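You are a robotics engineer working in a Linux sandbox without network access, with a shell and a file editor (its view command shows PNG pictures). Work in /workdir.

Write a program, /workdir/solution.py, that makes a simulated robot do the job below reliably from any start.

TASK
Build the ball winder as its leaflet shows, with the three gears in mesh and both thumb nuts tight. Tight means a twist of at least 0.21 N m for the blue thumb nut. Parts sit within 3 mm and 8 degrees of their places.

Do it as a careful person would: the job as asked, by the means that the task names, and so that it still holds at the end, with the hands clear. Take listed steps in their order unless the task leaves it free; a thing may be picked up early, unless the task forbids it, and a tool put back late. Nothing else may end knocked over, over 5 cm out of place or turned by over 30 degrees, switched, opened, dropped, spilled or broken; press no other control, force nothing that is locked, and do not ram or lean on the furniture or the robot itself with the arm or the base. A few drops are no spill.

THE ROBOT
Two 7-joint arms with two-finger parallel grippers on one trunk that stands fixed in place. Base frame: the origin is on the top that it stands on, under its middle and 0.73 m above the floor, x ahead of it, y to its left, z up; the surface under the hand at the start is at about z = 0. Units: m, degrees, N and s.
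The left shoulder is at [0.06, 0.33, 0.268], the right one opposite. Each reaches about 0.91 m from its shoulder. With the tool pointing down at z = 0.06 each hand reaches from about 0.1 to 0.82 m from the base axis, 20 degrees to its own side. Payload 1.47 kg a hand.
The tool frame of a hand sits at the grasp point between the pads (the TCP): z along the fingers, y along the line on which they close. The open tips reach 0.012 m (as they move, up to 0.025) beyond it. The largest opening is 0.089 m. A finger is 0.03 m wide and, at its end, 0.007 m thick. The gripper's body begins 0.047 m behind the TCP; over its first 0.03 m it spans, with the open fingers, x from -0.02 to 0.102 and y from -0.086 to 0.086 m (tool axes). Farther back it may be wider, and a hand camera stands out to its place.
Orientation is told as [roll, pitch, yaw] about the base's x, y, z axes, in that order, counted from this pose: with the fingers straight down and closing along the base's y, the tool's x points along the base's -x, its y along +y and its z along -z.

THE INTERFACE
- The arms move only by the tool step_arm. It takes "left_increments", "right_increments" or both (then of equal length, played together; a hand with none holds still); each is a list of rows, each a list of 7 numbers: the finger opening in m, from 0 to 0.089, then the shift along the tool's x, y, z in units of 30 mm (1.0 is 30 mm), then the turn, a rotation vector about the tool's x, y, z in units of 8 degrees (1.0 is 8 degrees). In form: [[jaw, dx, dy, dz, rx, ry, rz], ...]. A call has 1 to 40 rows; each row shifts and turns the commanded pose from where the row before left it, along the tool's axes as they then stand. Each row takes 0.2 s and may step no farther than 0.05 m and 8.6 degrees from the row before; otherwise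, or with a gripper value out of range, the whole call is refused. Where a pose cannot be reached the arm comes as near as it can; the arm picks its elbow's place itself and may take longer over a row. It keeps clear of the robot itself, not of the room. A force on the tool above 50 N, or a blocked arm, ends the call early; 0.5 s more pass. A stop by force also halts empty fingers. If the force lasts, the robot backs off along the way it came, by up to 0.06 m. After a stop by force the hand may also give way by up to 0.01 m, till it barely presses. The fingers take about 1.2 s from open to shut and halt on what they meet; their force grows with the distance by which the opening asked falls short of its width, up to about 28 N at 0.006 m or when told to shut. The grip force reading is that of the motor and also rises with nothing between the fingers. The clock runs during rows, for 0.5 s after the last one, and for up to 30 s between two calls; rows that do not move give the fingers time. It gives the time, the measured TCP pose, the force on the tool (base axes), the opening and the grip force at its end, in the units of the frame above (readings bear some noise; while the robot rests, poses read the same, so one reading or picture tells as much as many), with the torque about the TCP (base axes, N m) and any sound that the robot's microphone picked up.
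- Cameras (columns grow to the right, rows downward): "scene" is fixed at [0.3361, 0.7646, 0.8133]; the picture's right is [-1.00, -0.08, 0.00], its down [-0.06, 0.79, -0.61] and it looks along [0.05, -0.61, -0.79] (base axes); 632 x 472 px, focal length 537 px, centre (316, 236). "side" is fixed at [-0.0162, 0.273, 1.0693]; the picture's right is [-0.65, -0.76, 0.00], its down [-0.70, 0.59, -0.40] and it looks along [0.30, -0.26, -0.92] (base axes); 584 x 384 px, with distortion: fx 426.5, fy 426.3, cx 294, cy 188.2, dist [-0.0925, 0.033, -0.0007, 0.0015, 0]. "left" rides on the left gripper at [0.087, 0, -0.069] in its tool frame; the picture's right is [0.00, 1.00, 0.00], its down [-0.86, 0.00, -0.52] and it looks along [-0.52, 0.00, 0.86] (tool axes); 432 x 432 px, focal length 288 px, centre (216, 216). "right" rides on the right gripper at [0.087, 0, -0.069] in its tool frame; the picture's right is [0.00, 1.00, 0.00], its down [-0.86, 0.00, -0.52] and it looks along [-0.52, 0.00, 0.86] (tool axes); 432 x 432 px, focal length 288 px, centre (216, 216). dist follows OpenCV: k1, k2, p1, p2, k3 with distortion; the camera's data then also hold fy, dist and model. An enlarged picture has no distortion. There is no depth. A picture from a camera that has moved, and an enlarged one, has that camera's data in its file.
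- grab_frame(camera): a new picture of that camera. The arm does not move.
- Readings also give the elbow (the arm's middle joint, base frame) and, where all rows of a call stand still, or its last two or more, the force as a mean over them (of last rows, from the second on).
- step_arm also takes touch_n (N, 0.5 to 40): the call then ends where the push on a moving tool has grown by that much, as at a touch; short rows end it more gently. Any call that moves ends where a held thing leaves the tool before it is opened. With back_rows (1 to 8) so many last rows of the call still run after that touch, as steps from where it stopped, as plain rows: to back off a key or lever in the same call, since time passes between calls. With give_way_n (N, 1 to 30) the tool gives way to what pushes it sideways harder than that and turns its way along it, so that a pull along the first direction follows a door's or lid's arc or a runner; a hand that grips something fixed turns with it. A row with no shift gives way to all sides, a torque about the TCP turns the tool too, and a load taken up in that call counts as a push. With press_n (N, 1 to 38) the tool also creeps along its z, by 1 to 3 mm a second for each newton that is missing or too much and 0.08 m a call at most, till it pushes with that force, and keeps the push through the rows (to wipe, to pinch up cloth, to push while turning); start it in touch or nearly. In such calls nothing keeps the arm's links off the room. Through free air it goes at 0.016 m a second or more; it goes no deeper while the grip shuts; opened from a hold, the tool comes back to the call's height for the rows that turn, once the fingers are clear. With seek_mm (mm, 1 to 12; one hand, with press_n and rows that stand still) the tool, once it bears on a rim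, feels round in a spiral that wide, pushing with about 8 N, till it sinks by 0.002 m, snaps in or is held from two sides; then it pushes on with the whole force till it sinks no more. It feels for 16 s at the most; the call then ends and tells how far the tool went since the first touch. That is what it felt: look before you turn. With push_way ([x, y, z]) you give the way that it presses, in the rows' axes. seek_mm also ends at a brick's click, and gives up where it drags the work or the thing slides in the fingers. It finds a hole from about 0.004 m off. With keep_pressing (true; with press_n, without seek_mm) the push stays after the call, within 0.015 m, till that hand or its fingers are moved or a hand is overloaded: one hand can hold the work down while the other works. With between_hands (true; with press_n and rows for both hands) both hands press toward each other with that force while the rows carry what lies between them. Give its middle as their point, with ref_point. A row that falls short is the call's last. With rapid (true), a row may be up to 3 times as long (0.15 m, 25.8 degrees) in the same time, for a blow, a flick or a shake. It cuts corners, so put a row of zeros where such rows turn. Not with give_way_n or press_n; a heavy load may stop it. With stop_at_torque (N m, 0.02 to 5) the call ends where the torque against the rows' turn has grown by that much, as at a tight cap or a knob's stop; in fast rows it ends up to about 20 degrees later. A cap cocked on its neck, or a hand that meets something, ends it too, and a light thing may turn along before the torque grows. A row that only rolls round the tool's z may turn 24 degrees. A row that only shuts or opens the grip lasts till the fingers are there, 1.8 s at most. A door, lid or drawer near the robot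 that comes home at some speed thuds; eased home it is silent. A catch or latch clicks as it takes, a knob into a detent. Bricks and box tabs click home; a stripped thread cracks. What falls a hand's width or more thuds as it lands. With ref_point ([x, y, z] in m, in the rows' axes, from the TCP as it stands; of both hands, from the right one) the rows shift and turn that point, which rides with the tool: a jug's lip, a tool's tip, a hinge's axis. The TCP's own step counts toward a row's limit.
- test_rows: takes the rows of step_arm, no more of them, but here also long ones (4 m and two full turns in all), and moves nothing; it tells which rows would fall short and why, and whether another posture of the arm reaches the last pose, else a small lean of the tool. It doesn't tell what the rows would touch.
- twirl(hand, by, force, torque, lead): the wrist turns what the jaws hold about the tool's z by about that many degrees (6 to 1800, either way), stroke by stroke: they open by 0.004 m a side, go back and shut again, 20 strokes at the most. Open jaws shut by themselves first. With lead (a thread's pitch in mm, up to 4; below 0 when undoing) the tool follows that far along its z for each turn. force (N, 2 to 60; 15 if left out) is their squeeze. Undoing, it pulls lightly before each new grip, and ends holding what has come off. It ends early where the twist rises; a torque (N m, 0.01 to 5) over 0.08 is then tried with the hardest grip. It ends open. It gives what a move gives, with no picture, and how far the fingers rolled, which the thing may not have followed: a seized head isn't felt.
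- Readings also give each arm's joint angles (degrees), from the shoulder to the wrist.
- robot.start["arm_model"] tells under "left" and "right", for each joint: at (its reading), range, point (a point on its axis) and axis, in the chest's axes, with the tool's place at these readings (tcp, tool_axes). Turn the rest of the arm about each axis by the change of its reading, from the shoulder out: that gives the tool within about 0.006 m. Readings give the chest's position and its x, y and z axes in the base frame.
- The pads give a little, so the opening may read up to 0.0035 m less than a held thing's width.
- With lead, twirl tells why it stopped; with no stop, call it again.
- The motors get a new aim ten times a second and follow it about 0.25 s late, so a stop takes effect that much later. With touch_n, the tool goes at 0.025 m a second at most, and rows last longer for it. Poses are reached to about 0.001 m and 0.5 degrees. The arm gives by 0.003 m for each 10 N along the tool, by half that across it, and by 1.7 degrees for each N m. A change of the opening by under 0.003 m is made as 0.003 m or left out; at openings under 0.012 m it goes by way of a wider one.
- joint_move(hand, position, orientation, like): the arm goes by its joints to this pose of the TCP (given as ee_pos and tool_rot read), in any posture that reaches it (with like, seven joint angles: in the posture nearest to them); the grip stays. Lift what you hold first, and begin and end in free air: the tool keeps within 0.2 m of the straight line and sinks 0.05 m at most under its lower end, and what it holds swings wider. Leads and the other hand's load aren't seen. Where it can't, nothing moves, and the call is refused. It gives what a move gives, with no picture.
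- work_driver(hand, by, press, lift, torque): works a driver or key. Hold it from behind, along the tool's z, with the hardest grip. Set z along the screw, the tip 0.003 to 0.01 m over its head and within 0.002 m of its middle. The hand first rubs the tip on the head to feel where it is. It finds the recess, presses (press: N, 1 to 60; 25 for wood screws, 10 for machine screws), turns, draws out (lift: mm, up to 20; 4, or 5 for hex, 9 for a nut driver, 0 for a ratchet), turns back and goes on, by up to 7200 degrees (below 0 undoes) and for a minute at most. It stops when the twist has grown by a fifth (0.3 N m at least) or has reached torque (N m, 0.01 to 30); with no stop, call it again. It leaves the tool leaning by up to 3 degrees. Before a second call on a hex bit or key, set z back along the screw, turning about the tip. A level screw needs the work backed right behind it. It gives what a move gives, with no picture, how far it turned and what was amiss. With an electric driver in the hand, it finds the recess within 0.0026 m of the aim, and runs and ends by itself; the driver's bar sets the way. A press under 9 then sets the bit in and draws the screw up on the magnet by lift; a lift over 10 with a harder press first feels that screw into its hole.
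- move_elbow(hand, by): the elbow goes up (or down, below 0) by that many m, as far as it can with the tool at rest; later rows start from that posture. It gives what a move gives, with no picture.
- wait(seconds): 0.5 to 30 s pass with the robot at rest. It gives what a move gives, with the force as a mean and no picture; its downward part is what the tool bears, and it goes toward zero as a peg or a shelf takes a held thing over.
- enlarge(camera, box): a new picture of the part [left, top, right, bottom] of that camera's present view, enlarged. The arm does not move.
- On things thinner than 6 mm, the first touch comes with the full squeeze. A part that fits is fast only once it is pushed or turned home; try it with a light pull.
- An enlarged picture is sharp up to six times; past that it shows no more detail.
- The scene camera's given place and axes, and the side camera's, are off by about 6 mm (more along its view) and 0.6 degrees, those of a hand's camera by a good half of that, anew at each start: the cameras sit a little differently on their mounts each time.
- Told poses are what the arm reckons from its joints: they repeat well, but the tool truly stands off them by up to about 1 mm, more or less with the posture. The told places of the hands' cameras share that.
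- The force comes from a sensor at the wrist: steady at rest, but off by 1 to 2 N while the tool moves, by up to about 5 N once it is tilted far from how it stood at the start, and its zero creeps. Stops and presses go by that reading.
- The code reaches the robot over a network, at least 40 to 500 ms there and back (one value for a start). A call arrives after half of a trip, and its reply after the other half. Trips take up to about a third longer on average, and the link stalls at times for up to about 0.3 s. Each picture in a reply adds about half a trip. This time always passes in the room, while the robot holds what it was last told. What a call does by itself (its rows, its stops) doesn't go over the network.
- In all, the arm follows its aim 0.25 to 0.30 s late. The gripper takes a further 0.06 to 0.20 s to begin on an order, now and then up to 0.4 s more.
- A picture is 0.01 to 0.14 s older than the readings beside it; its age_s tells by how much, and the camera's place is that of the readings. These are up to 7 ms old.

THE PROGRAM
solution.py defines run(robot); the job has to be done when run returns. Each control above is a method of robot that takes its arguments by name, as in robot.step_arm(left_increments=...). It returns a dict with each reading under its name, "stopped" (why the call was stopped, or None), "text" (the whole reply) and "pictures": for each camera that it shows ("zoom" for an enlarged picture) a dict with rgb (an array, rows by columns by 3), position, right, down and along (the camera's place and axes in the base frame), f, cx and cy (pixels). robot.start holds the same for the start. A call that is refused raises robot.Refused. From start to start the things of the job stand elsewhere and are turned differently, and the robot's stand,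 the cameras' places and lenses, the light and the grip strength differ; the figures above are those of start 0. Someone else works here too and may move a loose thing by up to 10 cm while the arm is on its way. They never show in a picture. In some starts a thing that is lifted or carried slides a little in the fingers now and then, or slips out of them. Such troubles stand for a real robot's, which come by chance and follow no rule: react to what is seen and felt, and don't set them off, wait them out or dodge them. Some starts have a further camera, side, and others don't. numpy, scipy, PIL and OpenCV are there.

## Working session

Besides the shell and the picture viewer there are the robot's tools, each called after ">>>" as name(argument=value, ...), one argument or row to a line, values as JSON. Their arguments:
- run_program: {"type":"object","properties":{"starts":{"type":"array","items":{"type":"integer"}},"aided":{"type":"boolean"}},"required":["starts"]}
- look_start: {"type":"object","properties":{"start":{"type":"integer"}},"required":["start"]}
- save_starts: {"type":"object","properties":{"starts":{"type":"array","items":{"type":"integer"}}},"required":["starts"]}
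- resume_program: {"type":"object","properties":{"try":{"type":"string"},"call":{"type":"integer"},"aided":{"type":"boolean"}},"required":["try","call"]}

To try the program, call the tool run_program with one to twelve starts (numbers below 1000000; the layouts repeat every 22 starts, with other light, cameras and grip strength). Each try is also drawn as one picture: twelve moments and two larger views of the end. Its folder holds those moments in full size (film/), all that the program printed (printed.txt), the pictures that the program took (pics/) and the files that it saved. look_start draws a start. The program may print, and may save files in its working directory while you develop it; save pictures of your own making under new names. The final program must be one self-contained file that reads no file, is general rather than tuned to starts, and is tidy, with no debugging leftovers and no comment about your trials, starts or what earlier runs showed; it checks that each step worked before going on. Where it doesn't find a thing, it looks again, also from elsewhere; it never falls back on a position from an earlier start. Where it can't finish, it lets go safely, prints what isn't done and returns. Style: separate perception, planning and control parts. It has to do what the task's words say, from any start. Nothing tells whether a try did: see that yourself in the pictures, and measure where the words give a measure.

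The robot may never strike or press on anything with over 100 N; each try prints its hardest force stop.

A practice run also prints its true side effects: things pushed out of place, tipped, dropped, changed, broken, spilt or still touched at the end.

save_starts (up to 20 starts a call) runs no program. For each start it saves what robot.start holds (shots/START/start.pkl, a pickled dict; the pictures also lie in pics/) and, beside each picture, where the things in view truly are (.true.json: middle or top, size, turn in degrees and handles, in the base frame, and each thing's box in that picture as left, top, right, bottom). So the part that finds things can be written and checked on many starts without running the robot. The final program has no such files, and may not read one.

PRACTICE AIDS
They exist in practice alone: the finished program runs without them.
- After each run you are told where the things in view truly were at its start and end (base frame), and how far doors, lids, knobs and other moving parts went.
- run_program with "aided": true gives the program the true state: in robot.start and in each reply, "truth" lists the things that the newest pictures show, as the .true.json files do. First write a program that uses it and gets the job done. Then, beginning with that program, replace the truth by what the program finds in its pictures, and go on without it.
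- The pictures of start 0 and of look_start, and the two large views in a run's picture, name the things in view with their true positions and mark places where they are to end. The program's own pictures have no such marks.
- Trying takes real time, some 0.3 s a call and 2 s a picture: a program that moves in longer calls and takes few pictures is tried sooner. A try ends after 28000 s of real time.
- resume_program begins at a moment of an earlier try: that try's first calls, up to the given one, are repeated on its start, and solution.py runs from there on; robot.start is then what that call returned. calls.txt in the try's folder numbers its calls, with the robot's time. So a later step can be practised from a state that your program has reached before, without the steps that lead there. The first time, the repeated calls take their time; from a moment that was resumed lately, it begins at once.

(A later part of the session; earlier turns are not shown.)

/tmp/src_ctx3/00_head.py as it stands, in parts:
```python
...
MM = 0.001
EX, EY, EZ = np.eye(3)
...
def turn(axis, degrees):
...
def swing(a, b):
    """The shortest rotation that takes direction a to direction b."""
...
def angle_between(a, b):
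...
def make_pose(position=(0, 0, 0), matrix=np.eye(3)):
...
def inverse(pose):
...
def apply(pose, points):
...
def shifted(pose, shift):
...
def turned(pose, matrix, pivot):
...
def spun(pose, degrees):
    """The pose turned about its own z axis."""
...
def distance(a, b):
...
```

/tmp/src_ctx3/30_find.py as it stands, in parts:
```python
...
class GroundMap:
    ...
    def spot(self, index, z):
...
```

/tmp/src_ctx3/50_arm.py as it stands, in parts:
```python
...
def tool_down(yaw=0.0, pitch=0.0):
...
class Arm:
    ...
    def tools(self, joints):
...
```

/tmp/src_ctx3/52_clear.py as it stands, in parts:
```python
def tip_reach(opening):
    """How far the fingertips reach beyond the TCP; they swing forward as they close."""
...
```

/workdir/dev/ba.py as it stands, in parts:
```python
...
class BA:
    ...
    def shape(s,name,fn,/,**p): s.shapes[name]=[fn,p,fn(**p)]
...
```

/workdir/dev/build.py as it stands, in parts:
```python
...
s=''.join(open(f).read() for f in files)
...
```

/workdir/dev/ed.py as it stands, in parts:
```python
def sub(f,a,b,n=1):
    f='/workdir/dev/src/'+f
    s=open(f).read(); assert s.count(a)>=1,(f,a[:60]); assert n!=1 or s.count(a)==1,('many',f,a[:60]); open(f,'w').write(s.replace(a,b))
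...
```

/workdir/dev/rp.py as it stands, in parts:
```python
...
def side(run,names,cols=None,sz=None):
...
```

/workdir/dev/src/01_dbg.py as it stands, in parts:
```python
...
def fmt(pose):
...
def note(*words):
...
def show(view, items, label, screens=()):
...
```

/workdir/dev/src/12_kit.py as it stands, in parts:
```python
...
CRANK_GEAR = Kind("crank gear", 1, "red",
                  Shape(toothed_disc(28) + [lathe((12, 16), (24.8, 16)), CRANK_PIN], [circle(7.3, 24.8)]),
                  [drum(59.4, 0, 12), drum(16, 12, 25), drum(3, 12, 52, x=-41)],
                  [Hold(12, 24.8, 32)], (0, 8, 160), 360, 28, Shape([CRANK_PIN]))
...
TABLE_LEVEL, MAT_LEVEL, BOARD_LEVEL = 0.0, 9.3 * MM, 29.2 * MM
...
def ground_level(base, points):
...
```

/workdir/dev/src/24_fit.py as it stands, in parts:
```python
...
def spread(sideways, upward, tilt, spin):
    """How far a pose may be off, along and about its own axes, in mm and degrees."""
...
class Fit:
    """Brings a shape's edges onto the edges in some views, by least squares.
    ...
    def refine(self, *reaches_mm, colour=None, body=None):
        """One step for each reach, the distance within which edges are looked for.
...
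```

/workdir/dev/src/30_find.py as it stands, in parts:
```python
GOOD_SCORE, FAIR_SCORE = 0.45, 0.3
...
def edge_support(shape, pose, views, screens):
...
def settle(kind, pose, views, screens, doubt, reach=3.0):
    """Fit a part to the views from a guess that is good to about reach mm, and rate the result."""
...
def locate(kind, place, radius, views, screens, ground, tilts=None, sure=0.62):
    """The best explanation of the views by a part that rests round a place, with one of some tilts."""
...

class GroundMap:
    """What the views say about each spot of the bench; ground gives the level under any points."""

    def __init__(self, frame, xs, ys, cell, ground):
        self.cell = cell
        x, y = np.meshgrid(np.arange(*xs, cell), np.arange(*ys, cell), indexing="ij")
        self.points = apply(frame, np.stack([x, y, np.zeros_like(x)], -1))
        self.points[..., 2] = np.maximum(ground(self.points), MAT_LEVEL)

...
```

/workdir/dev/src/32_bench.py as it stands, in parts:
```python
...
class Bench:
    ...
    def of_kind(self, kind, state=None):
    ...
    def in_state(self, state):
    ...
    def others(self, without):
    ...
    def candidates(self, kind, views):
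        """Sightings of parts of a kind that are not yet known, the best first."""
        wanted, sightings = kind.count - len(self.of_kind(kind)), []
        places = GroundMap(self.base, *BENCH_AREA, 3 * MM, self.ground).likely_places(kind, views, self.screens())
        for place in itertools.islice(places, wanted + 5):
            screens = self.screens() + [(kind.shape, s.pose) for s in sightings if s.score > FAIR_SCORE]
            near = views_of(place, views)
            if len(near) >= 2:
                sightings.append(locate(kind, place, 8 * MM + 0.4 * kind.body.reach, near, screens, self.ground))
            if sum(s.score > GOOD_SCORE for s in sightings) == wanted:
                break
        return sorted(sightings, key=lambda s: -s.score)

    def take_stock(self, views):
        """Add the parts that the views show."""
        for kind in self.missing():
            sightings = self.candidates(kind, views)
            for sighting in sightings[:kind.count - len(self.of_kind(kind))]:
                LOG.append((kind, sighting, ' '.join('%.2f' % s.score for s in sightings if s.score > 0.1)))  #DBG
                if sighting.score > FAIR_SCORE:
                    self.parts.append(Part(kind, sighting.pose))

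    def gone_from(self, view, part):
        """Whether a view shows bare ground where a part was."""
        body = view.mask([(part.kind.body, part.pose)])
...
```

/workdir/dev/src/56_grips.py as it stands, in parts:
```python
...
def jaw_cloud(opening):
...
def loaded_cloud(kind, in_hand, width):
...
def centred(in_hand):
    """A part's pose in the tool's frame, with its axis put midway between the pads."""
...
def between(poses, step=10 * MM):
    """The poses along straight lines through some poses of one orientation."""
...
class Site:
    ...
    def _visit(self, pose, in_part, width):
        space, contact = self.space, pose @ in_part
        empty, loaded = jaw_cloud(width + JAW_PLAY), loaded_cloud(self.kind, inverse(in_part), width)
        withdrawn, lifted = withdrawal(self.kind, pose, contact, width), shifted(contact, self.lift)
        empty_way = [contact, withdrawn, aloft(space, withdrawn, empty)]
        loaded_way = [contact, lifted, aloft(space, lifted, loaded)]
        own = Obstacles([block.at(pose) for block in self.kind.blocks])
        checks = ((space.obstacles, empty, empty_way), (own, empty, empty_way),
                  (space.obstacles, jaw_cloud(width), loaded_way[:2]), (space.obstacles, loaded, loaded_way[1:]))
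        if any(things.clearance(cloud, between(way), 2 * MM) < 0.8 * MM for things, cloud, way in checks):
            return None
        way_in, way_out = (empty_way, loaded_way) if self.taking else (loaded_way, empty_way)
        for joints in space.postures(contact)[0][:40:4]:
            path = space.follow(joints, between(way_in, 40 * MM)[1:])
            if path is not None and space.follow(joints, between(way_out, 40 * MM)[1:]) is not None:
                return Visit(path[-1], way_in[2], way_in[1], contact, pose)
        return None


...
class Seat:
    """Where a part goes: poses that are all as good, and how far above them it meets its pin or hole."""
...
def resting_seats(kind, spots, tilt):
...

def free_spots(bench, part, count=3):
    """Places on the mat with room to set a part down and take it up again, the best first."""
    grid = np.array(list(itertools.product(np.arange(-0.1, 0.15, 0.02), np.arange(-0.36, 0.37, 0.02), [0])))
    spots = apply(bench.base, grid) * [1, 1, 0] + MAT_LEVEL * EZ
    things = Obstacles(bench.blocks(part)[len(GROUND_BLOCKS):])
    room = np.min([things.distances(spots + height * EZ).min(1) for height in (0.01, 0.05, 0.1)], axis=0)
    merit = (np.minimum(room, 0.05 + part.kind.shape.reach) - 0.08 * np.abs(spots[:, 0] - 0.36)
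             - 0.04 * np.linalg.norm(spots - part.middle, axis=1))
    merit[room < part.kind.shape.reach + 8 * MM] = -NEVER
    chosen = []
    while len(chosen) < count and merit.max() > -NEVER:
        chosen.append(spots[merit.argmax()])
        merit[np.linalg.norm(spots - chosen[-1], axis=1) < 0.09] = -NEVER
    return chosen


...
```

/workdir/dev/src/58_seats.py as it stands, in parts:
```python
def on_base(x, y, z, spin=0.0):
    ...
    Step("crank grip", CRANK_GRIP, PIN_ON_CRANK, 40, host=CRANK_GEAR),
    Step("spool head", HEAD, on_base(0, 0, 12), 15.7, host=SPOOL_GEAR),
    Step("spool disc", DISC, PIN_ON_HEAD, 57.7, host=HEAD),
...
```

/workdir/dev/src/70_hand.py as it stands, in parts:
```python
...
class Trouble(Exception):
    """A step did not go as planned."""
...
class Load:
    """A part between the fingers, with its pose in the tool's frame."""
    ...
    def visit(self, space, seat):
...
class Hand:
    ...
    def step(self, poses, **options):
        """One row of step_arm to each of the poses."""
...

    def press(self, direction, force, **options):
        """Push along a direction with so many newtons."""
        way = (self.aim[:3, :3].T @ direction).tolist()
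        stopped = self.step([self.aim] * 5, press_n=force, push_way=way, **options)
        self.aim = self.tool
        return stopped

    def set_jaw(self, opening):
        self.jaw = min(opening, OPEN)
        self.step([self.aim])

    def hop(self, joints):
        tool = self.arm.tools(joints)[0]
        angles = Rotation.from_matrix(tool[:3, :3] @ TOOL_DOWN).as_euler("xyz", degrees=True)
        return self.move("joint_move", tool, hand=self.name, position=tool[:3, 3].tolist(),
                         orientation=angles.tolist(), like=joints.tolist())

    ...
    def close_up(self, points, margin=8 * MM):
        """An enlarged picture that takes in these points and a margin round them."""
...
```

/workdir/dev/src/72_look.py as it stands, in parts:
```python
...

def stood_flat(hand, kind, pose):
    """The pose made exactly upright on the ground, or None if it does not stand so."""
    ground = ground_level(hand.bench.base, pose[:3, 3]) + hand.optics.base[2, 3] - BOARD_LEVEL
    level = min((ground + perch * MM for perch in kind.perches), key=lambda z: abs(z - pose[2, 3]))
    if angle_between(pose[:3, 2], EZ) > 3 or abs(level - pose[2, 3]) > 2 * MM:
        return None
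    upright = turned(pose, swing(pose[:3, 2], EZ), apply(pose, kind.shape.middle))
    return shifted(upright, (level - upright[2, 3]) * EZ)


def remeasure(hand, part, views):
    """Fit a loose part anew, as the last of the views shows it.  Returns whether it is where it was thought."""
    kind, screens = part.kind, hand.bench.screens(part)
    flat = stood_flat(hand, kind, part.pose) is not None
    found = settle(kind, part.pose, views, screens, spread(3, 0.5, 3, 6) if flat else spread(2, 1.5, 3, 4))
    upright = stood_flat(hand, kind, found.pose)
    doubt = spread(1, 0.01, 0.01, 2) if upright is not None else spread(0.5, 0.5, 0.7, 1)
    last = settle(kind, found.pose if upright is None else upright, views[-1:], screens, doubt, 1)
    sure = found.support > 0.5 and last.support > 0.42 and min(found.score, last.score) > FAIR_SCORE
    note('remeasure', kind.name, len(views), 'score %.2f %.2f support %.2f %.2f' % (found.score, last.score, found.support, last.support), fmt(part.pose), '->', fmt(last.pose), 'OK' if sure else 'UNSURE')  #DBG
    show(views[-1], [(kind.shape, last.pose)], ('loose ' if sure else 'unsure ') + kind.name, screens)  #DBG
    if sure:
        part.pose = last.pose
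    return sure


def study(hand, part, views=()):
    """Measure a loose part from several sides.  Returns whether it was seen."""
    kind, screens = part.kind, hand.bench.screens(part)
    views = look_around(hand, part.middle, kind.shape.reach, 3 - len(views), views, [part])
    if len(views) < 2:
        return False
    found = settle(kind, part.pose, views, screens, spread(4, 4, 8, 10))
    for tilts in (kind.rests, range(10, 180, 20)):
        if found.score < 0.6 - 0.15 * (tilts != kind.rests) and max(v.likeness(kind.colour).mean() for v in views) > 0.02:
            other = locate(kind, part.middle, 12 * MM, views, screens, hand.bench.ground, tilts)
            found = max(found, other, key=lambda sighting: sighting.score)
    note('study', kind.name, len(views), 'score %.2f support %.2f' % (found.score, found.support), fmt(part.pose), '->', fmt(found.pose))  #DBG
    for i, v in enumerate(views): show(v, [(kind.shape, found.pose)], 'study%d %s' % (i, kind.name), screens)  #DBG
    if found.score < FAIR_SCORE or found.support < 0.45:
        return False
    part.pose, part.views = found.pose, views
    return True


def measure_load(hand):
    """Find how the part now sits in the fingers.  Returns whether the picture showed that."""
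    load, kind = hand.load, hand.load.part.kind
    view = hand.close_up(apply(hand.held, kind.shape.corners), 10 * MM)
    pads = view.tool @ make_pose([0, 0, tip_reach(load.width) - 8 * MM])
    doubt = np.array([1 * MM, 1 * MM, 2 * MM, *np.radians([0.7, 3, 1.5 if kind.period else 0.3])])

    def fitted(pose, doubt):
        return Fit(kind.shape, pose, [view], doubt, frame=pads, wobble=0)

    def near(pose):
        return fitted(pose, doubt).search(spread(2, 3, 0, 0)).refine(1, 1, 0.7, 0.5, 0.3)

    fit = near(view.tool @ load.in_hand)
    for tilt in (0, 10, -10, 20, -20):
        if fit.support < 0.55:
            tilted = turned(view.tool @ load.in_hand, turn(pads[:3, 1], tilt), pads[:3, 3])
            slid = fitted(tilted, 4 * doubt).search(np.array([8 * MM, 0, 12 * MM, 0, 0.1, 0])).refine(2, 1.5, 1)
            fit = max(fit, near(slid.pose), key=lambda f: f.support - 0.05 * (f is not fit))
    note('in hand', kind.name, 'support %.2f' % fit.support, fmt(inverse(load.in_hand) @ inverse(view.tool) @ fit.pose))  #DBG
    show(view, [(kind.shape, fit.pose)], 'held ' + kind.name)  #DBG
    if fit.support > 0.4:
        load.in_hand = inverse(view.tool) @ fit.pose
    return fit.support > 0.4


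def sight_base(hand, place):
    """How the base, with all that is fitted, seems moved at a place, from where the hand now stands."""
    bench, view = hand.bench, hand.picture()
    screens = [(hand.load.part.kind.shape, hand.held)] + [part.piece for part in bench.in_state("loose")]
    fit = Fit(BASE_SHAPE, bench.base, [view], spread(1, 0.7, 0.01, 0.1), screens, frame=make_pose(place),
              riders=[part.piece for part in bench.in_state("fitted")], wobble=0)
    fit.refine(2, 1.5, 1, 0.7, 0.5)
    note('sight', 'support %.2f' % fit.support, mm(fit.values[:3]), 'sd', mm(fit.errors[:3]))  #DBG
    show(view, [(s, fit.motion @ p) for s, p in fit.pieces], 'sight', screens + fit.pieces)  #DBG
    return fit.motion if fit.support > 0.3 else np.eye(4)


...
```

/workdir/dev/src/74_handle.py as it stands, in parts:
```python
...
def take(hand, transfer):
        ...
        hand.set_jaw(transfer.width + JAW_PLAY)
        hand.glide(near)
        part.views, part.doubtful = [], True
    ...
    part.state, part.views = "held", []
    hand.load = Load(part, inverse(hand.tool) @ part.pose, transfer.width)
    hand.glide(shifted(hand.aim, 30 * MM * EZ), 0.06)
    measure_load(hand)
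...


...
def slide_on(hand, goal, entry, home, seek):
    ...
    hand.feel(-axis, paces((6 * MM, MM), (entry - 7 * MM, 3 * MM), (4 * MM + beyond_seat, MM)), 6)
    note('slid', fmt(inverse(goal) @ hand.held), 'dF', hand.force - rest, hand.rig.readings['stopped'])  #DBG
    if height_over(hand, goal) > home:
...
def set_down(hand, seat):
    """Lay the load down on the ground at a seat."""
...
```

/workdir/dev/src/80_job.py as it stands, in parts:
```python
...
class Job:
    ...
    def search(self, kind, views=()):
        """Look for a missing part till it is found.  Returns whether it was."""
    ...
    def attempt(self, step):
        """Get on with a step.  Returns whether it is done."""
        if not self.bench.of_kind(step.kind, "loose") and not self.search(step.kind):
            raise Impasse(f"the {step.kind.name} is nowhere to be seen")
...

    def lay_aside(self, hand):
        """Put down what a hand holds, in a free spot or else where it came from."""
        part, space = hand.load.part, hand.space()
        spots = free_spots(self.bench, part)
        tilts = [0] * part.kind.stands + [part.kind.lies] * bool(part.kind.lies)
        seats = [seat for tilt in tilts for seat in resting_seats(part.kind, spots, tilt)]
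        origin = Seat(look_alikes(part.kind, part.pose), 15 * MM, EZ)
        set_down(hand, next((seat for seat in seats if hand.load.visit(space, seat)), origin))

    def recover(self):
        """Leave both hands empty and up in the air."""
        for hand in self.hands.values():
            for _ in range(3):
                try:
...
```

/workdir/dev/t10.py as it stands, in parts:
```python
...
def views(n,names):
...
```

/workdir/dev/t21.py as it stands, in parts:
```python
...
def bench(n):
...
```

```bash
cd /workdir; tail -25 runs/021_start17/notes.txt | cut -c1-170 | grep -v "sight\|mate\|remeasure"; grep -n "^#2[45][0-9] " runs/021_start17/trace.txt | cut -c1-230 | sed -n 5,12p;  cd dev; python3 -c "
import rp; rp.side('021_start17',['o0247','o0253','o0259'],3,500)"; cp /workdir/v/a.png /workdir/v/b.png;  python3 -c "
import rp; rp.side('021_start14',['o0408','o0411','o0417','o0427'],4,450)"
```

```text
#1045 slid (-0.81 0.43 4.55) tilt 0.14@79 yaw 0.2 dF [0.2 0.1 1.5] stopped in row 13 (right hand): the force on the tool changed by as much as was asked; the commanded po
#1046 sought (0.62 -2.08 3.55) tilt 0.50@-31 yaw -0.3 dF [-1.6  1.6 10.4] None
#1047 pushed (0.19 -0.56 2.75) tilt 0.63@-47 yaw -0.4 dF [-3.1  1.2 18.9] None
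#1049 in hand spool head support 0.86 (-0.32 -0.18 1.76) tilt 0.25@38 yaw -0.1
#1049    left (-0.12 -0.66 4.51) tilt 0.70@-26 yaw -0.5
#1051 MISS [-1.68 -1.66 -9.79]
#1053 TROUBLE the spool head does not go on
#1053 RECOVER there is no way to set the spool head down as it is held
#1053 RECOVER there is no way to set the spool head down as it is held
#1053 RECOVER there is no way to set the spool head down as it is held
#1053 search spool head
#1065 POSTURE [  40.   -3.  -11.  118.    9.   90. -151.] [  23.   -3.    6.  118.   10.   90. -152.]
#1081    candidate 0.00 (253.20 14.59 28.90) tilt 0.00@0 yaw 150.0
#1083 POSTURE [ 18.  -2.  -6. 104.  11.  88. -51.] [ 31.  -2. -18. 104.  11.  88. -50.]
#1093 POSTURE [  49.   -5.  -24.  122.   11.   91. -157.] [  38.   -4.  -13.  122.   12.   91. -158.]
#1101 REFUSED joint_move it found no way there; nothing moved
#1118 REFUSED joint_move it found no way there; nothing moved
#1126    candidate 0.00 (553.14 -173.00 9.00) tilt 0.00@0 yaw 60.0
#1153    candidate 0.00 (553.14 -174.50 9.00) tilt 0.00@0 yaw 60.0
#1182    candidate 0.04 (529.28 -502.52 11.17) tilt 16.84@-0 yaw -51.3
#1212    candidate 0.04 (529.28 -502.52 11.17) tilt 16.84@-0 yaw -51.3
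#1235    candidate 0.05 (581.16 -598.52 5.25) tilt 16.33@50 yaw -28.5
#1235 RECOVER there is no way to set the spool head down as it is held
#1235 RECOVER there is no way to set the spool head down as it is held
#1235 RECOVER there is no way to set the spool head down as it is held
192:#246 406.6 wait right 0 {'seconds': 0.6} [350.60 210.30 96.00] [0.4, 0.2, 15.1] F [0.3, -0.3, 0.5] M [0.04, 0.03, -0.01] jaw 0.0417 0.0 None 
193:#248 408.3 step_arm right 1 {} [351.20 210.40 93.60] [-0.3, -0.1, 15.1] F [0.3, 0.0, 0.4] M [0.0, 0.04, 0.0] jaw 0.0417 0.1 None 
194:#249 411.3 step_arm right 12 {'touch_n': 6} [351.60 210.30 47.90] [-0.3, -0.1, 15.1] F [0.5, -0.4, 0.2] M [0.05, 0.08, 0.0] jaw 0.0417 0.1 None 
195:#250 412.8 step_arm right 1 {} [351.20 210.20 47.90] [-0.3, -0.1, 15.0] F [-0.3, -1.4, 2.1] M [0.16, 0.06, 0.03] jaw 0.0304 28.0 None 
196:#251 414.0 step_arm right 3 {} [351.20 210.40 77.70] [-0.3, 0.0, 15.1] F [0.5, -0.2, -1.0] M [0.03, 0.07, 0.0] jaw 0.0304 28.4 None 
197:#252 415.2 wait right 0 {'seconds': 0.6} [351.30 210.50 77.60] [-0.3, -0.1, 15.1] F [0.5, -0.1, -0.9] M [0.01, 0.07, -0.01] jaw 0.0304 28.1 None 
198:#254 419.2 step_arm right 7 {} [351.50 210.10 199.50] [-0.3, 0.0, 15.0] F [0.3, 0.1, -0.8] M [-0.02, 0.03, 0.0] jaw 0.0304 27.8 None 
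199:#255 420.9 joint_move right 0 {} [355.40 11.70 198.70] [0.1, -0.2, 15.2] F [0.2, -0.1, -0.7] M [0.01, 0.03, 0.01] jaw 0.0304 27.9 None 
```

View /workdir/v/b.png

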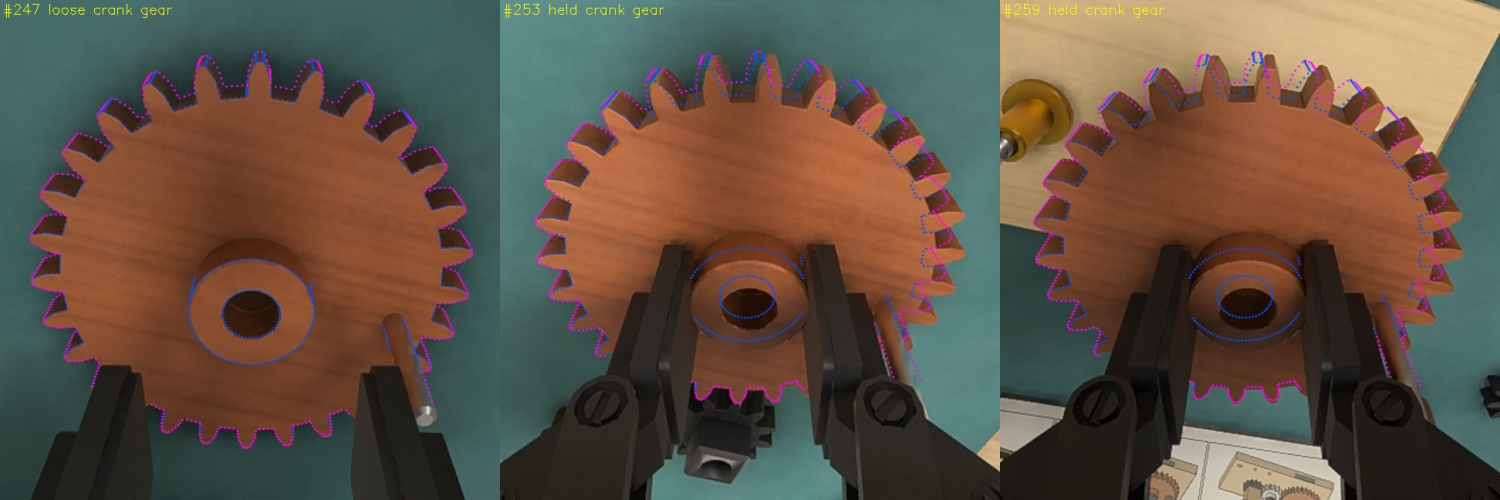

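View /workdir/v/a.png

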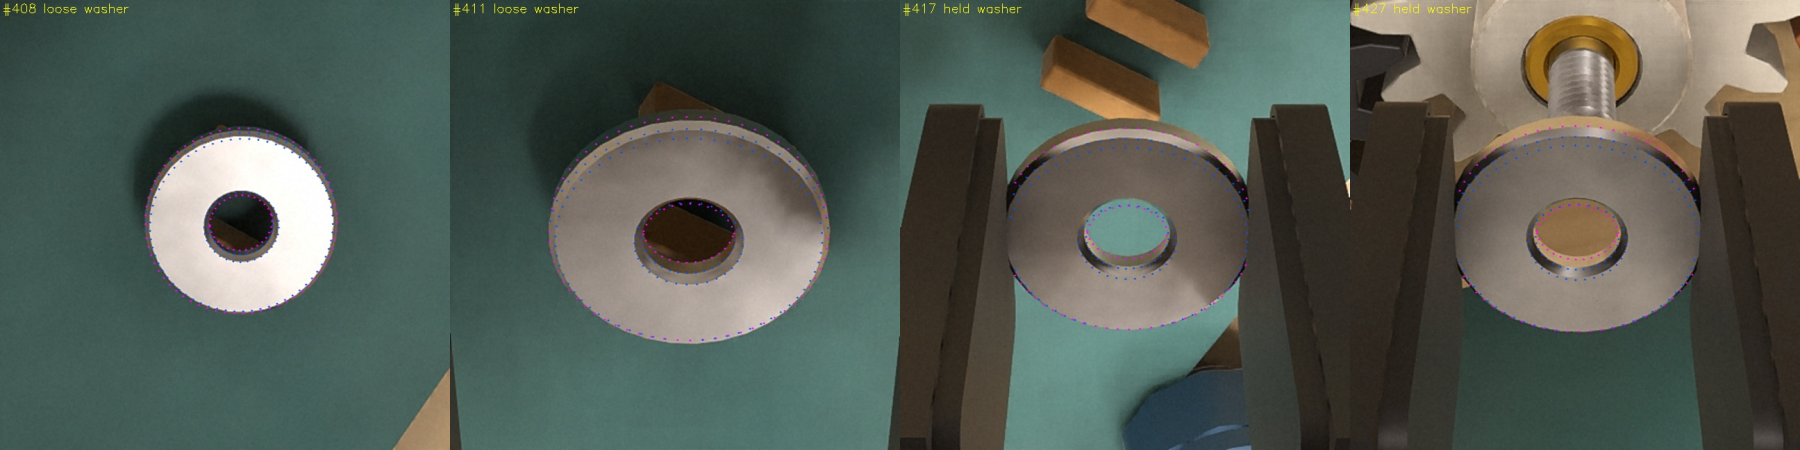

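```bash
cd /workdir/dev; cat > /tmp/e3.py <<'EOF'
import sys; sys.path.insert(0,'/workdir/dev')
from ed import *
sub('32_bench.py','''            if len(near) >= 2:
                sightings.append(locate(kind, place, 8 * MM + 0.4 * kind.body.reach, near, screens, self.ground))
            if sum(s.score > GOOD_SCORE for s in sightings) == wanted:
                break
        return sorted(sightings, key=lambda s: -s.score)
''','''            if len(near) >= 2:
                found = locate(kind, place, 8 * MM + 0.4 * kind.body.reach, near, screens, self.ground)
                sightings = self._distinct(kind, sightings + [found])
            if sum(s.score > GOOD_SCORE for s in sightings) == wanted:
                break
        return sightings

    def _distinct(self, kind, sightings):
        """The best of some sightings that take up room of their own."""
        taken, kept = [part.middle for part in self.others(())], []
        for sighting in sorted(sightings, key=lambda s: -s.score):
            middle = apply(sighting.pose, kind.shape.middle)
            if all(distance(middle, other) > min(kind.shape.high[0], 12 * MM) for other in taken):
                taken.append(middle)
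                kept.append(sighting)
        return kept
''')
sub('58_seats.py','on_base(0, 0, 12), 15.7','on_base(0, 0, 16.2), 11.5')
between('70_hand.py','    def press(self','    def set_jaw','''    def press(self, direction, force, **options):
        """Push along a direction with so many newtons, and ease off again."""
        way = (self.aim[:3, :3].T @ direction).tolist()
        self.step([self.aim] * 5, press_n=force, push_way=way, **options)
        note('   pressed', fmt(self.tool), self.force, self.rig.readings['stopped'])  #DBG
        self.hop(self.joints, self.tool)
        note('   eased', fmt(self.tool), self.force, self.rig.readings['stopped'])  #DBG

''')
sub('70_hand.py','''    def hop(self, joints):
        tool = self.arm.tools(joints)[0]
''','''    def hop(self, joints, tool=None):
        tool = self.arm.tools(joints)[0] if tool is None else tool
''')
between('72_look.py','def stood_flat','def study','''def stood_flat(hand, kind, pose):
    """The pose made exactly upright on the ground, or None if it is far from that."""
    ground = ground_level(hand.bench.base, pose[:3, 3]) + hand.optics.base[2, 3] - BOARD_LEVEL
    level = min((ground + perch * MM for perch in kind.perches), key=lambda z: abs(z - pose[2, 3]))
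    if angle_between(pose[:3, 2], EZ) > 6 or abs(level - pose[2, 3]) > 2.5 * MM:
        return None
    upright = turned(pose, swing(pose[:3, 2], EZ), apply(pose, kind.shape.middle))
    return shifted(upright, (level - upright[2, 3]) * EZ)


def remeasure(hand, part, views):
    """Fit a loose part anew, as the last of the views shows it.  Returns whether it is where it was thought."""
    kind, screens = part.kind, hand.bench.screens(part)
    found, doubt = settle(kind, part.pose, views, screens, spread(3, 1.5, 3, 5)), spread(0.5, 0.5, 0.7, 1)
    uprights = [stood_flat(hand, kind, pose) for pose in (found.pose, part.pose)]
    for upright in [pose for pose in uprights if pose is not None][:1]:
        flat = settle(kind, upright, views, screens, spread(3, 0.4, 0.01, 5))
        if flat.support > found.support - 0.06:
            found, doubt = flat, spread(1, 0.1, 0.01, 2)
    last = settle(kind, found.pose, views[-1:], screens, doubt, 1)
    sure = found.support > 0.5 and last.support > 0.42 and min(found.score, last.score) > FAIR_SCORE
    note('remeasure', kind.name, len(views), 'score %.2f %.2f support %.2f %.2f' % (found.score, last.score, found.support, last.support), fmt(part.pose), '->', fmt(last.pose), 'OK' if sure else 'UNSURE')  #DBG
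    show(views[-1], [(kind.shape, last.pose)], ('loose ' if sure else 'unsure ') + kind.name, screens)  #DBG
    if sure:
        part.pose = last.pose
    return sure


''')
between('72_look.py','def measure_load','def sight_base','''def measure_load(hand):
    """Find how the part now sits in the fingers.  Returns whether the picture showed that."""
    load, kind = hand.load, hand.load.part.kind
    view = hand.close_up(apply(hand.held, kind.shape.corners), 10 * MM)
    fit = fit_in_hand(kind, view, load.in_hand, tip_reach(load.width) - 8 * MM, hand.bench.screens())
    note('in hand', kind.name, 'support %.2f' % fit.support, fmt(inverse(load.in_hand) @ inverse(view.tool) @ fit.pose))  #DBG
    show(view, [(kind.shape, fit.pose)], 'held ' + kind.name, hand.bench.screens())  #DBG
    if fit.support > 0.4:
        load.in_hand = inverse(view.tool) @ fit.pose
    return fit.support > 0.4


''')
sub('30_find.py','''class GroundMap:''','''def fit_in_hand(kind, view, in_hand, depth, screens):
    """Fit a part between the pads, at a depth along the fingers; it may have slid and turned a little."""
    pads, guess = view.tool @ make_pose(depth * EZ), view.tool @ in_hand
    doubt = np.array([1 * MM, 1 * MM, 2 * MM, *np.radians([0.7, 3, 1.5 if kind.period else 0.3])])

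    def fit_from(pose, slack=1):
        return Fit(kind.shape, pose, [view], slack * doubt, screens, pads, wobble=0)

    def nearby(pose):
        return fit_from(pose).search(spread(2, 3, 0, 0)).refine(1, 1, 0.7, 0.5, 0.3)

    def slid(pose):
        return nearby(fit_from(pose, 4).search(np.array([8 * MM, 0, 12 * MM, 0, 0.1, 0])).refine(2, 1.5, 1).pose)

    def tipped(angle):
        return turned(guess, turn(pads[:3, 1], angle), pads[:3, 3])

    spins = [spun(guess, a * 90 / kind.teeth) for a in (1, -1, 2)] if kind.teeth else []
    trials = ([(nearby, pose, 0.75) for pose in (*spins, tipped(4), tipped(-4))]
              + [(slid, pose, 0.58) for pose in (guess, *spins, *map(tipped, (10, -10, 20, -20, 35, -35)))])
    best = nearby(guess)
    for method, pose, enough in trials:
        if best.support < enough:
            fit = method(pose)
            best = fit if fit.support > best.support + 0.04 else best
    if kind is CRANK_GEAR:
        poses = [spun(best.pose, k * 360 / kind.teeth) for k in (0, 1, -1)]
        pose = max(poses, key=lambda p: edge_support(kind.marker, p, [view], screens) + 0.1 * (p is poses[0]))
        best = best if pose is poses[0] else nearby(pose)
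    return best


class GroundMap:''')
sub('56_grips.py','''        checks = ((space.obstacles, empty, empty_way), (own, empty, empty_way),
                  (space.obstacles, jaw_cloud(width), loaded_way[:2]), (space.obstacles, loaded, loaded_way[1:]))
''','''        checks = [(space.obstacles, empty, empty_way), (space.obstacles, jaw_cloud(width), loaded_way[:2]),
                  (space.obstacles, loaded, loaded_way[1:]), (own, empty, empty_way[0 if self.taking else 1:])]
''')
sub('56_grips.py','''def free_spots(''','''def seat_as_held(kind, spot, in_hand, width):
    """A seat on bare ground for a part in whatever way it hangs from upright fingers."""
    poses, points = [], loaded_cloud(kind, in_hand, width).fine
    for yaw in range(0, 360, 30):
        tool = tool_down(yaw)
        poses.append(make_pose(spot + (2 * MM - (points @ tool[2]).min()) * EZ, tool) @ centred(in_hand))
    return Seat(poses, 15 * MM, EZ)


def free_spots(''')
between('80_job.py','    def lay_aside','    def recover','''    def lay_aside(self, hand):
        """Put down what a hand holds, in a free spot."""
        load, space = hand.load, hand.space()
        kind, spots = load.part.kind, free_spots(self.bench, load.part, 6)
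        tilts = [0] * kind.stands + [kind.lies] * bool(kind.lies)
        seats = ([seat for tilt in tilts for seat in resting_seats(kind, spots[:3], tilt)]
                 + [seat_as_held(kind, spot, load.in_hand, load.width) for spot in spots])
        seat = next((seat for seat in seats if load.visit(space, seat)), None)
        if seat is None:
            raise Trouble(f"there is no room to put the {kind.name} down")
        set_down(hand, seat)

''')
sub('80_job.py','''        if not self.bench.of_kind(step.kind, "loose") and''','''        if self.bench.in_state("held"):
            raise Trouble("a hand is not free")
        if not self.bench.of_kind(step.kind, "loose") and''')
sub('74_handle.py','''    hand.load = Load(part, inverse(hand.tool) @ part.pose, transfer.width)
''','''    hand.load = Load(part, centred(inverse(hand.tool) @ part.pose), transfer.width)
''')
sub('74_handle.py',"dF', hand.force - rest, hand.rig.readings['stopped'])","dF', hand.force - rest, (hand.rig.readings['stopped'] or '')[:18])",3)
EOF
python3 /tmp/e3.py; python3 build.py && echo ok
```

```text
ok
```

>>> run_program(
  starts=[0,14,17,6],
)

```text
start 0: the program ran to its end; ended at 1635 s after 930 calls; force stops 0; side effects: none; picture: runs/022_start0/film.png
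truly, at the start (base frame, m): flanged brass bush middle [0.232, 0.357, 0.024], turned -105.0 degrees; flanged brass bush middle [0.431, 0.221, 0.024], turned -127.0 degrees; flanged brass bush middle [0.17, -0.012, 0.015], turned -179.0 degrees; large crank gear middle [0.336, 0.287, 0.035], turned 174.0 degrees; white idler gear middle [0.419, 0.481, 0.019], turned -95.0 degrees; black spool gear middle [0.502, 0.204, 0.023], turned 38.0 degrees; steel axle washer middle [0.225, 0.13, 0.019], turned -90.0 degrees; steel axle washer middle [0.225, 0.07, 0.019], turned -90.0 degrees; crank grip middle [0.474, 0.398, 0.037], turned -114.0 degrees; slanted spool head middle [0.193, -0.27, 0.064], turned 132.0 degrees; spool disc middle [0.485, -0.096, 0.019], turned 123.0 degrees; winding spool middle [0.265, -0.374, 0.048], turned 123.0 degrees; wire yarn guide middle [0.335, -0.34, 0.08], turned -90.0 degrees; green tension post middle [0.175, 0.099, 0.026], turned 56.0 degrees; green tension post middle [0.428, -0.244, 0.035], turned 66.0 degrees; blue thumb nut middle [0.504, 0.051, 0.02], turned 95.0 degrees
truly, at the end (base frame, m): flanged brass bush middle [0.355, 0.027, 0.044], turned -179.0 degrees; flanged brass bush middle [0.355, 0.112, 0.044], turned -112.0 degrees; flanged brass bush middle [0.355, -0.025, 0.044], turned -149.0 degrees; large crank gear middle [0.354, 0.112, 0.059], turned -89.0 degrees; white idler gear middle [0.355, 0.027, 0.045], turned 89.0 degrees; black spool gear middle [0.355, -0.025, 0.047], turned 1.0 degrees; steel axle washer middle [0.355, 0.112, 0.06], turned -9.0 degrees; steel axle washer middle [0.355, 0.027, 0.06], turned -136.0 degrees; crank grip middle [0.353, 0.153, 0.072], turned -69.0 degrees; slanted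 spool head middle [0.355, -0.029, 0.104], turned -89.0 degrees; spool disc middle [0.354, -0.03, 0.114], turned -149.0 degrees; winding spool middle [0.355, -0.05, 0.158], turned -153.0 degrees; wire yarn guide middle [0.299, -0.086, 0.083], turned 90.0 degrees; green tension post middle [0.292, 0.0, 0.04], turned 101.0 degrees; green tension post middle [0.292, -0.042, 0.04], turned -99.0 degrees; blue thumb nut middle [0.355, 0.027, 0.072], turned 32.0 degrees
The ball winder is built.

start 14: the program ran to its end; ended at 1664 s after 961 calls; force stops 11, the hardest at 61 N; side effects: winder base tipped; picture: runs/022_start14/film.png
truly, at the start (base frame, m): flanged brass bush middle [0.451, 0.274, 0.024], turned 0.0 degrees; flanged brass bush middle [0.512, 0.248, 0.024], turned -89.0 degrees; flanged brass bush middle [0.186, 0.361, 0.024], turned 101.0 degrees; large crank gear middle [0.35, 0.26, 0.035], turned -90.0 degrees; white idler gear middle [0.536, 0.383, 0.022], turned -62.0 degrees; black spool gear middle [0.371, 0.383, 0.023], turned -79.0 degrees; steel axle washer middle [0.225, 0.08, 0.019], turned -90.0 degrees; steel axle washer middle [0.225, 0.02, 0.019], turned -90.0 degrees; crank grip middle [0.523, 0.094, 0.037], turned -92.0 degrees; slanted spool head middle [0.192, -0.228, 0.064], turned 152.0 degrees; spool disc middle [0.448, -0.423, 0.019], turned 11.0 degrees; winding spool middle [0.531, -0.263, 0.048], turned 61.0 degrees; wire yarn guide middle [0.335, -0.39, 0.08], turned -90.0 degrees; green tension post middle [0.331, -0.437, 0.035], turned -104.0 degrees; green tension post middle [0.327, -0.188, 0.035], turned 75.0 degrees; blue thumb nut middle [0.201, -0.135, 0.02], turned -22.0 degrees
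truly, at the end (base frame, m): flanged brass bush middle [0.673, -0.144, 0.185], turned 35.0 degrees; flanged brass bush middle [0.577, -0.144, 0.086], turned -31.0 degrees; flanged brass bush middle [0.637, -0.144, 0.147], turned -156.0 degrees; large crank gear middle [0.561, -0.144, 0.099], turned -35.0 degrees; white idler gear middle [0.635, -0.144, 0.148], turned -76.0 degrees; black spool gear middle [0.671, -0.144, 0.186], turned 132.0 degrees; steel axle washer middle [0.625, -0.144, 0.158], turned -158.0 degrees; steel axle washer middle [0.526, -0.154, 0.011], turned 19.0 degrees; crank grip middle [0.533, 0.058, 0.02], turned -165.0 degrees; slanted spool head middle [0.193, -0.228, 0.064], turned 152.0 degrees; spool disc middle [0.448, -0.423, 0.019], turned 11.0 degrees; winding spool middle [0.531, -0.263, 0.048], turned 61.0 degrees; wire yarn guide middle [0.335, -0.39, 0.08], turned -90.0 degrees; green tension post middle [0.331, -0.437, 0.035], turned -104.0 degrees; green tension post middle [0.327, -0.188, 0.035], turned 75.0 degrees; blue thumb nut middle [0.616, -0.144, 0.167], turned -89.0 degrees
Stopped: there is no way to take the thumb nut.  Not done: thumb nut on the idler axle, thumb nut on the crank axle, crank grip, spool head, spool disc, winding spool, inner tension post, outer tension post, yarn guide.

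start 17: the program ran to its end; ended at 1650 s after 877 calls; force stops 0; side effects: none; picture: runs/022_start17/film.png
truly, at the start (base frame, m): flanged brass bush middle [0.232, 0.354, 0.024], turned -73.0 degrees; flanged brass bush middle [0.365, 0.308, 0.024], turned -150.0 degrees; flanged brass bush middle [0.489, 0.053, 0.024], turned 86.0 degrees; large crank gear middle [0.35, 0.21, 0.035], turned -90.0 degrees; white idler gear middle [0.544, 0.348, 0.022], turned 141.0 degrees; black spool gear middle [0.477, 0.227, 0.023], turned -6.0 degrees; steel axle washer middle [0.225, 0.03, 0.019], turned -90.0 degrees; steel axle washer middle [0.225, -0.03, 0.019], turned -90.0 degrees; crank grip middle [0.5, 0.155, 0.037], turned 31.0 degrees; slanted spool head middle [0.289, -0.287, 0.064], turned 150.0 degrees; spool disc middle [0.207, -0.191, 0.019], turned -10.0 degrees; winding spool middle [0.512, -0.132, 0.048], turned 156.0 degrees; wire yarn guide middle [0.335, -0.44, 0.08], turned -90.0 degrees; green tension post middle [0.541, -0.262, 0.035], turned -26.0 degrees; green tension post middle [0.27, -0.342, 0.035], turned 169.0 degrees; blue thumb nut middle [0.174, -0.08, 0.014], turned 0.0 degrees
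truly, at the end (base frame, m): flanged brass bush middle [0.355, 0.012, 0.044], turned 152.0 degrees; flanged brass bush middle [0.355, -0.073, 0.044], turned 166.0 degrees; flanged brass bush middle [0.355, -0.126, 0.044], turned -63.0 degrees; large crank gear middle [0.355, 0.011, 0.059], turned -92.0 degrees; white idler gear middle [0.355, -0.073, 0.045], turned -138.0 degrees; black spool gear middle [0.356, -0.125, 0.047], turned -91.0 degrees; steel axle washer middle [0.355, 0.012, 0.06], turned 0.0 degrees; steel axle washer middle [0.355, -0.073, 0.06], turned -32.0 degrees; slanted spool head middle [0.356, -0.129, 0.104], turned -91.0 degrees; spool disc middle [0.356, -0.13, 0.114], turned 16.0 degrees; winding spool middle [0.356, -0.15, 0.158], turned -51.0 degrees; wire yarn guide middle [0.3, -0.186, 0.083], turned -91.0 degrees; green tension post middle [0.294, -0.142, 0.04], turned 124.0 degrees; green tension post middle [0.293, -0.1, 0.04], turned -101.0 degrees; blue thumb nut middle [0.355, 0.012, 0.072], turned -168.0 degrees; blue thumb nut middle [0.355, -0.073, 0.072], turned -29.0 degrees
The ball winder is built.

start 6: the program ran to its end; ended at 1965 s after 857 calls; force stops 0; side effects: none; picture: runs/022_start6/film.png
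truly, at the start (base frame, m): flanged brass bush middle [0.358, 0.36, 0.024], turned 129.0 degrees; flanged brass bush middle [0.529, 0.293, 0.024], turned 113.0 degrees; flanged brass bush middle [0.448, 0.288, 0.024], turned -109.0 degrees; large crank gear middle [0.35, 0.26, 0.035], turned -90.0 degrees; white idler gear middle [0.19, 0.305, 0.022], turned -2.0 degrees; black spool gear middle [0.201, 0.215, 0.023], turned 87.0 degrees; steel axle washer middle [0.225, 0.08, 0.019], turned -90.0 degrees; steel axle washer middle [0.225, 0.02, 0.019], turned -90.0 degrees; crank grip middle [0.258, 0.348, 0.037], turned -98.0 degrees; slanted spool head middle [0.467, -0.168, 0.064], turned 19.0 degrees; spool disc middle [0.484, -0.434, 0.019], turned -117.0 degrees; winding spool middle [0.531, -0.285, 0.048], turned 148.0 degrees; wire yarn guide middle [0.335, -0.39, 0.08], turned -90.0 degrees; green tension post middle [0.229, -0.296, 0.035], turned -14.0 degrees; green tension post middle [0.28, -0.427, 0.035], turned 50.0 degrees; blue thumb nut middle [0.384, -0.205, 0.02], turned -36.0 degrees
truly, at the end (base frame, m): flanged brass bush middle [0.354, 0.061, 0.044], turned -6.0 degrees; flanged brass bush middle [0.354, -0.023, 0.044], turned 81.0 degrees; flanged brass bush middle [0.355, -0.076, 0.044], turned 107.0 degrees; large crank gear middle [0.354, 0.061, 0.059], turned -89.0 degrees; white idler gear middle [0.354, -0.023, 0.045], turned 63.0 degrees; black spool gear middle [0.354, -0.076, 0.047], turned 89.0 degrees; steel axle washer middle [0.354, -0.023, 0.06], turned -147.0 degrees; steel axle washer middle [0.354, 0.061, 0.06], turned 45.0 degrees; crank grip middle [0.354, 0.102, 0.072], turned 169.0 degrees; slanted spool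 head middle [0.354, -0.079, 0.104], turned -91.0 degrees; spool disc middle [0.354, -0.08, 0.114], turned 108.0 degrees; winding spool middle [0.353, -0.1, 0.158], turned -29.0 degrees; wire yarn guide middle [0.335, -0.39, 0.08], turned -90.0 degrees; green tension post middle [0.229, -0.296, 0.035], turned -14.0 degrees; green tension post middle [0.28, -0.427, 0.035], turned 50.0 degrees; blue thumb nut middle [0.355, -0.023, 0.072], turned 97.0 degrees
Stopped: it was not got into place.  Not done: inner tension post, outer tension post, yarn guide.
```

```bash
cd /workdir; awk '/===== thumb nut on the idler/{f=1} f' runs/022_start14/notes.txt | cut -c1-190 | sed -n 1,26p; awk '/twirl/{f=1} f' runs/022_start14/trace.txt | cut -c1-260 | sed -n 1,14p
```

```text
#606 ===== thumb nut on the idler axle
#608 plan thumb nut on the idler axle left direct cost 0.1 (0.00 0.00 29.34) tilt 180.00@0 yaw 30.0
#614 remeasure thumb nut 1 score 0.82 0.82 support 0.70 0.71 (202.13 -134.59 9.12) tilt 0.03@-138 yaw -0.0 -> (201.67 -135.03 9.20) tilt 0.00@-161 yaw -0.0 OK
#617 remeasure thumb nut 2 score 0.80 0.78 support 0.69 0.67 (201.67 -135.03 9.20) tilt 0.00@-161 yaw -0.0 -> (201.70 -135.50 8.96) tilt 0.00@-158 yaw -0.0 OK
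#620 gripped thumb nut True opening 30.0 of 29.0 (0.25 0.38 29.74) tilt 180.00@-172 yaw 29.9 F [0.3 0.4 0.2]
#623 in hand thumb nut support 0.72 (-0.20 -0.54 -0.77) tilt 0.44@-84 yaw -0.0
#626 POSTURE [ 55.   3.   7. 120.  -1.  57.  10.] [ 41.   3.  21. 120.  -2.  57.  11.]
#627 POSTURE [ 57.   2.  -1. 121.  -1.  57. -38.] [ 37.   2.  20. 121.  -2.  57. -37.]
#628 POSTURE [ 59.   1.  -9. 123.  -0.  57. -85.] [ 33.   1.  17. 123.  -0.  57. -85.]
#631 sight support 0.62 [-0.18 1.46 0.24] sd [0.06 0.08 0.13]
#632 in hand thumb nut support 0.67 (-0.01 0.08 0.12) tilt 0.28@-32 yaw 0.0
#633 lined up (0.03 0.06 16.53) tilt 0.21@29 yaw 0.0 F [-0.1  0.6 -0.3]
#634 slid (0.43 0.37 10.83) tilt 0.21@29 yaw -0.1 dF [-0.4 -0.1  0.6] stopped in row 9 (
#635    pressed (354.70 -22.30 98.60) tilt 179.59@148 yaw -135.9 [ 5.  -1.8  5.6] None
#636    eased (354.70 -22.30 98.60) tilt 179.59@148 yaw -135.9 [-0.3 -0.5  0.5] None
#636 sought (1.11 -0.10 6.03) tilt 0.28@-104 yaw -0.9 dF [-0.2 -1.1  0.8] 
#638 in hand thumb nut support 0.68 (-0.06 0.06 0.43) tilt 0.16@-3 yaw -0.0
#638    left (1.05 -0.05 6.46) tilt 0.29@-71 yaw -0.9
#639 twirl (1.06 0.04 4.26) tilt 0.38@-21 yaw -1.2 None
#641 twirl (0.73 -0.37 2.96) tilt 0.22@133 yaw -1.3 None
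#643 twirl (1.56 0.07 2.17) tilt 0.84@134 yaw 25.5 the twist at the wrist rose to the torque asked for
#646 TROUBLE the thumb nut does not sit right
#657 on seat thumb nut score 0.76 support 0.83 (-0.56 0.16 0.18) tilt 0.69@124 yaw 0.0
#659 plan thumb nut on the idler axle left direct cost 0.1 (0.00 0.00 29.34) tilt 180.00@0 yaw -75.0
#662 POSTURE [ 34.   0.  16. 124.  -0.  55. -25.] [ 23.   0.  27. 124.  -0.  55. -25.]
#666 remeasure thumb nut 3 score 0.77 0.78 support 0.83 0.82 (355.15 -22.97 62.13) tilt 0.73@128 yaw -0.1 -> (355.03 -22.58 62.35) tilt 0.67@122 yaw -0.1 OK
#639 1040.7 twirl left 0 {'by': 900, 'lead': 1.25, 'torque': 0.3} [354.60 -22.50 96.40] [0.4, -0.2, 43.8] F [-0.2, 0.9, -0.4] M [-0.15, -0.06, -0.01] jaw 0.0448 0.0 None 
   TEXT fingers rolled: 900.0 | strokes: 7
#640 1042.0 step_arm left 1 {} [355.80 -21.70 96.50] [0.8, 0.1, 43.8] F [-0.4, 1.0, -0.4] M [-0.17, -0.11, -0.01] jaw 0.0388 0.0 None 
#641 1107.3 twirl left 0 {'by': 900, 'lead': 1.25, 'torque': 0.3} [355.10 -22.10 95.10] [0.9, 0.1, 43.7] F [-0.1, 0.8, -0.2] M [-0.13, -0.06, -0.02] jaw 0.0448 0.0 None 
   TEXT fingers rolled: 900.0 | strokes: 7
#642 1108.7 step_arm left 1 {} [356.40 -22.20 95.20] [0.9, 0.2, 43.7] F [-0.3, 0.9, -0.2] M [-0.15, -0.08, -0.02] jaw 0.0388 0.0 None 
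#643 1146.5 twirl left 0 {'by': 900, 'lead': 1.25, 'torque': 0.3} [354.90 -22.70 94.30] [1.5, -0.1, 70.5] F [0.0, 0.8, -0.1] M [-0.14, -0.04, -0.01] jaw 0.0448 0.0 the twist at the wrist rose to the torque asked for 
   TEXT fingers rolled: 367.0 | strokes: 5 | stopped: the twist at the wrist rose to the torque asked for
#644 1147.5 step_arm left 1 {} [354.90 -22.70 94.30] [1.5, -0.1, 70.5] F [-0.2, 0.8, 0.0] M [-0.15, -0.07, -0.01] jaw 0.0388 0.1 None 
#645 1148.7 step_arm left 3 {} [355.50 -22.30 118.10] [1.5, 0.0, 70.6] F [-0.1, 1.2, -0.7] M [-0.2, -0.04, -0.01] jaw 0.0388 0.1 None 
#646 1150.2 step_arm left 4 {} [356.10 -22.90 184.90] [1.4, 0.0, 70.6] F [0.2, 1.1, -0.4] M [-0.18, -0.01, 0.0] jaw 0.0388 0.0 None 
#647 1152.1 joint_move left 0 {} [415.60 109.10 236.30] [-2.9, -4.8, 143.6] F [0.2, 0.8, -0.3] M [-0.13, -0.01, -0.01] jaw 0.0388 0.2 None 
#648 1153.9 joint_move left 0 {} [416.00 233.40 288.70] [-8.8, -0.6, -143.6] F [0.2, 1.2, -0.1] M [-0.19, -0.01, 0.01] jaw 0.0388 0.2 None 
#649 1155.8 joint_move left 0 {} [370.10 328.30 338.70] [-6.6, 7.3, -71.5] F [0.6, 0.9, -0.2] M [-0.15, 0.06, 0.02] jaw 0.0388 0.1 None 
```

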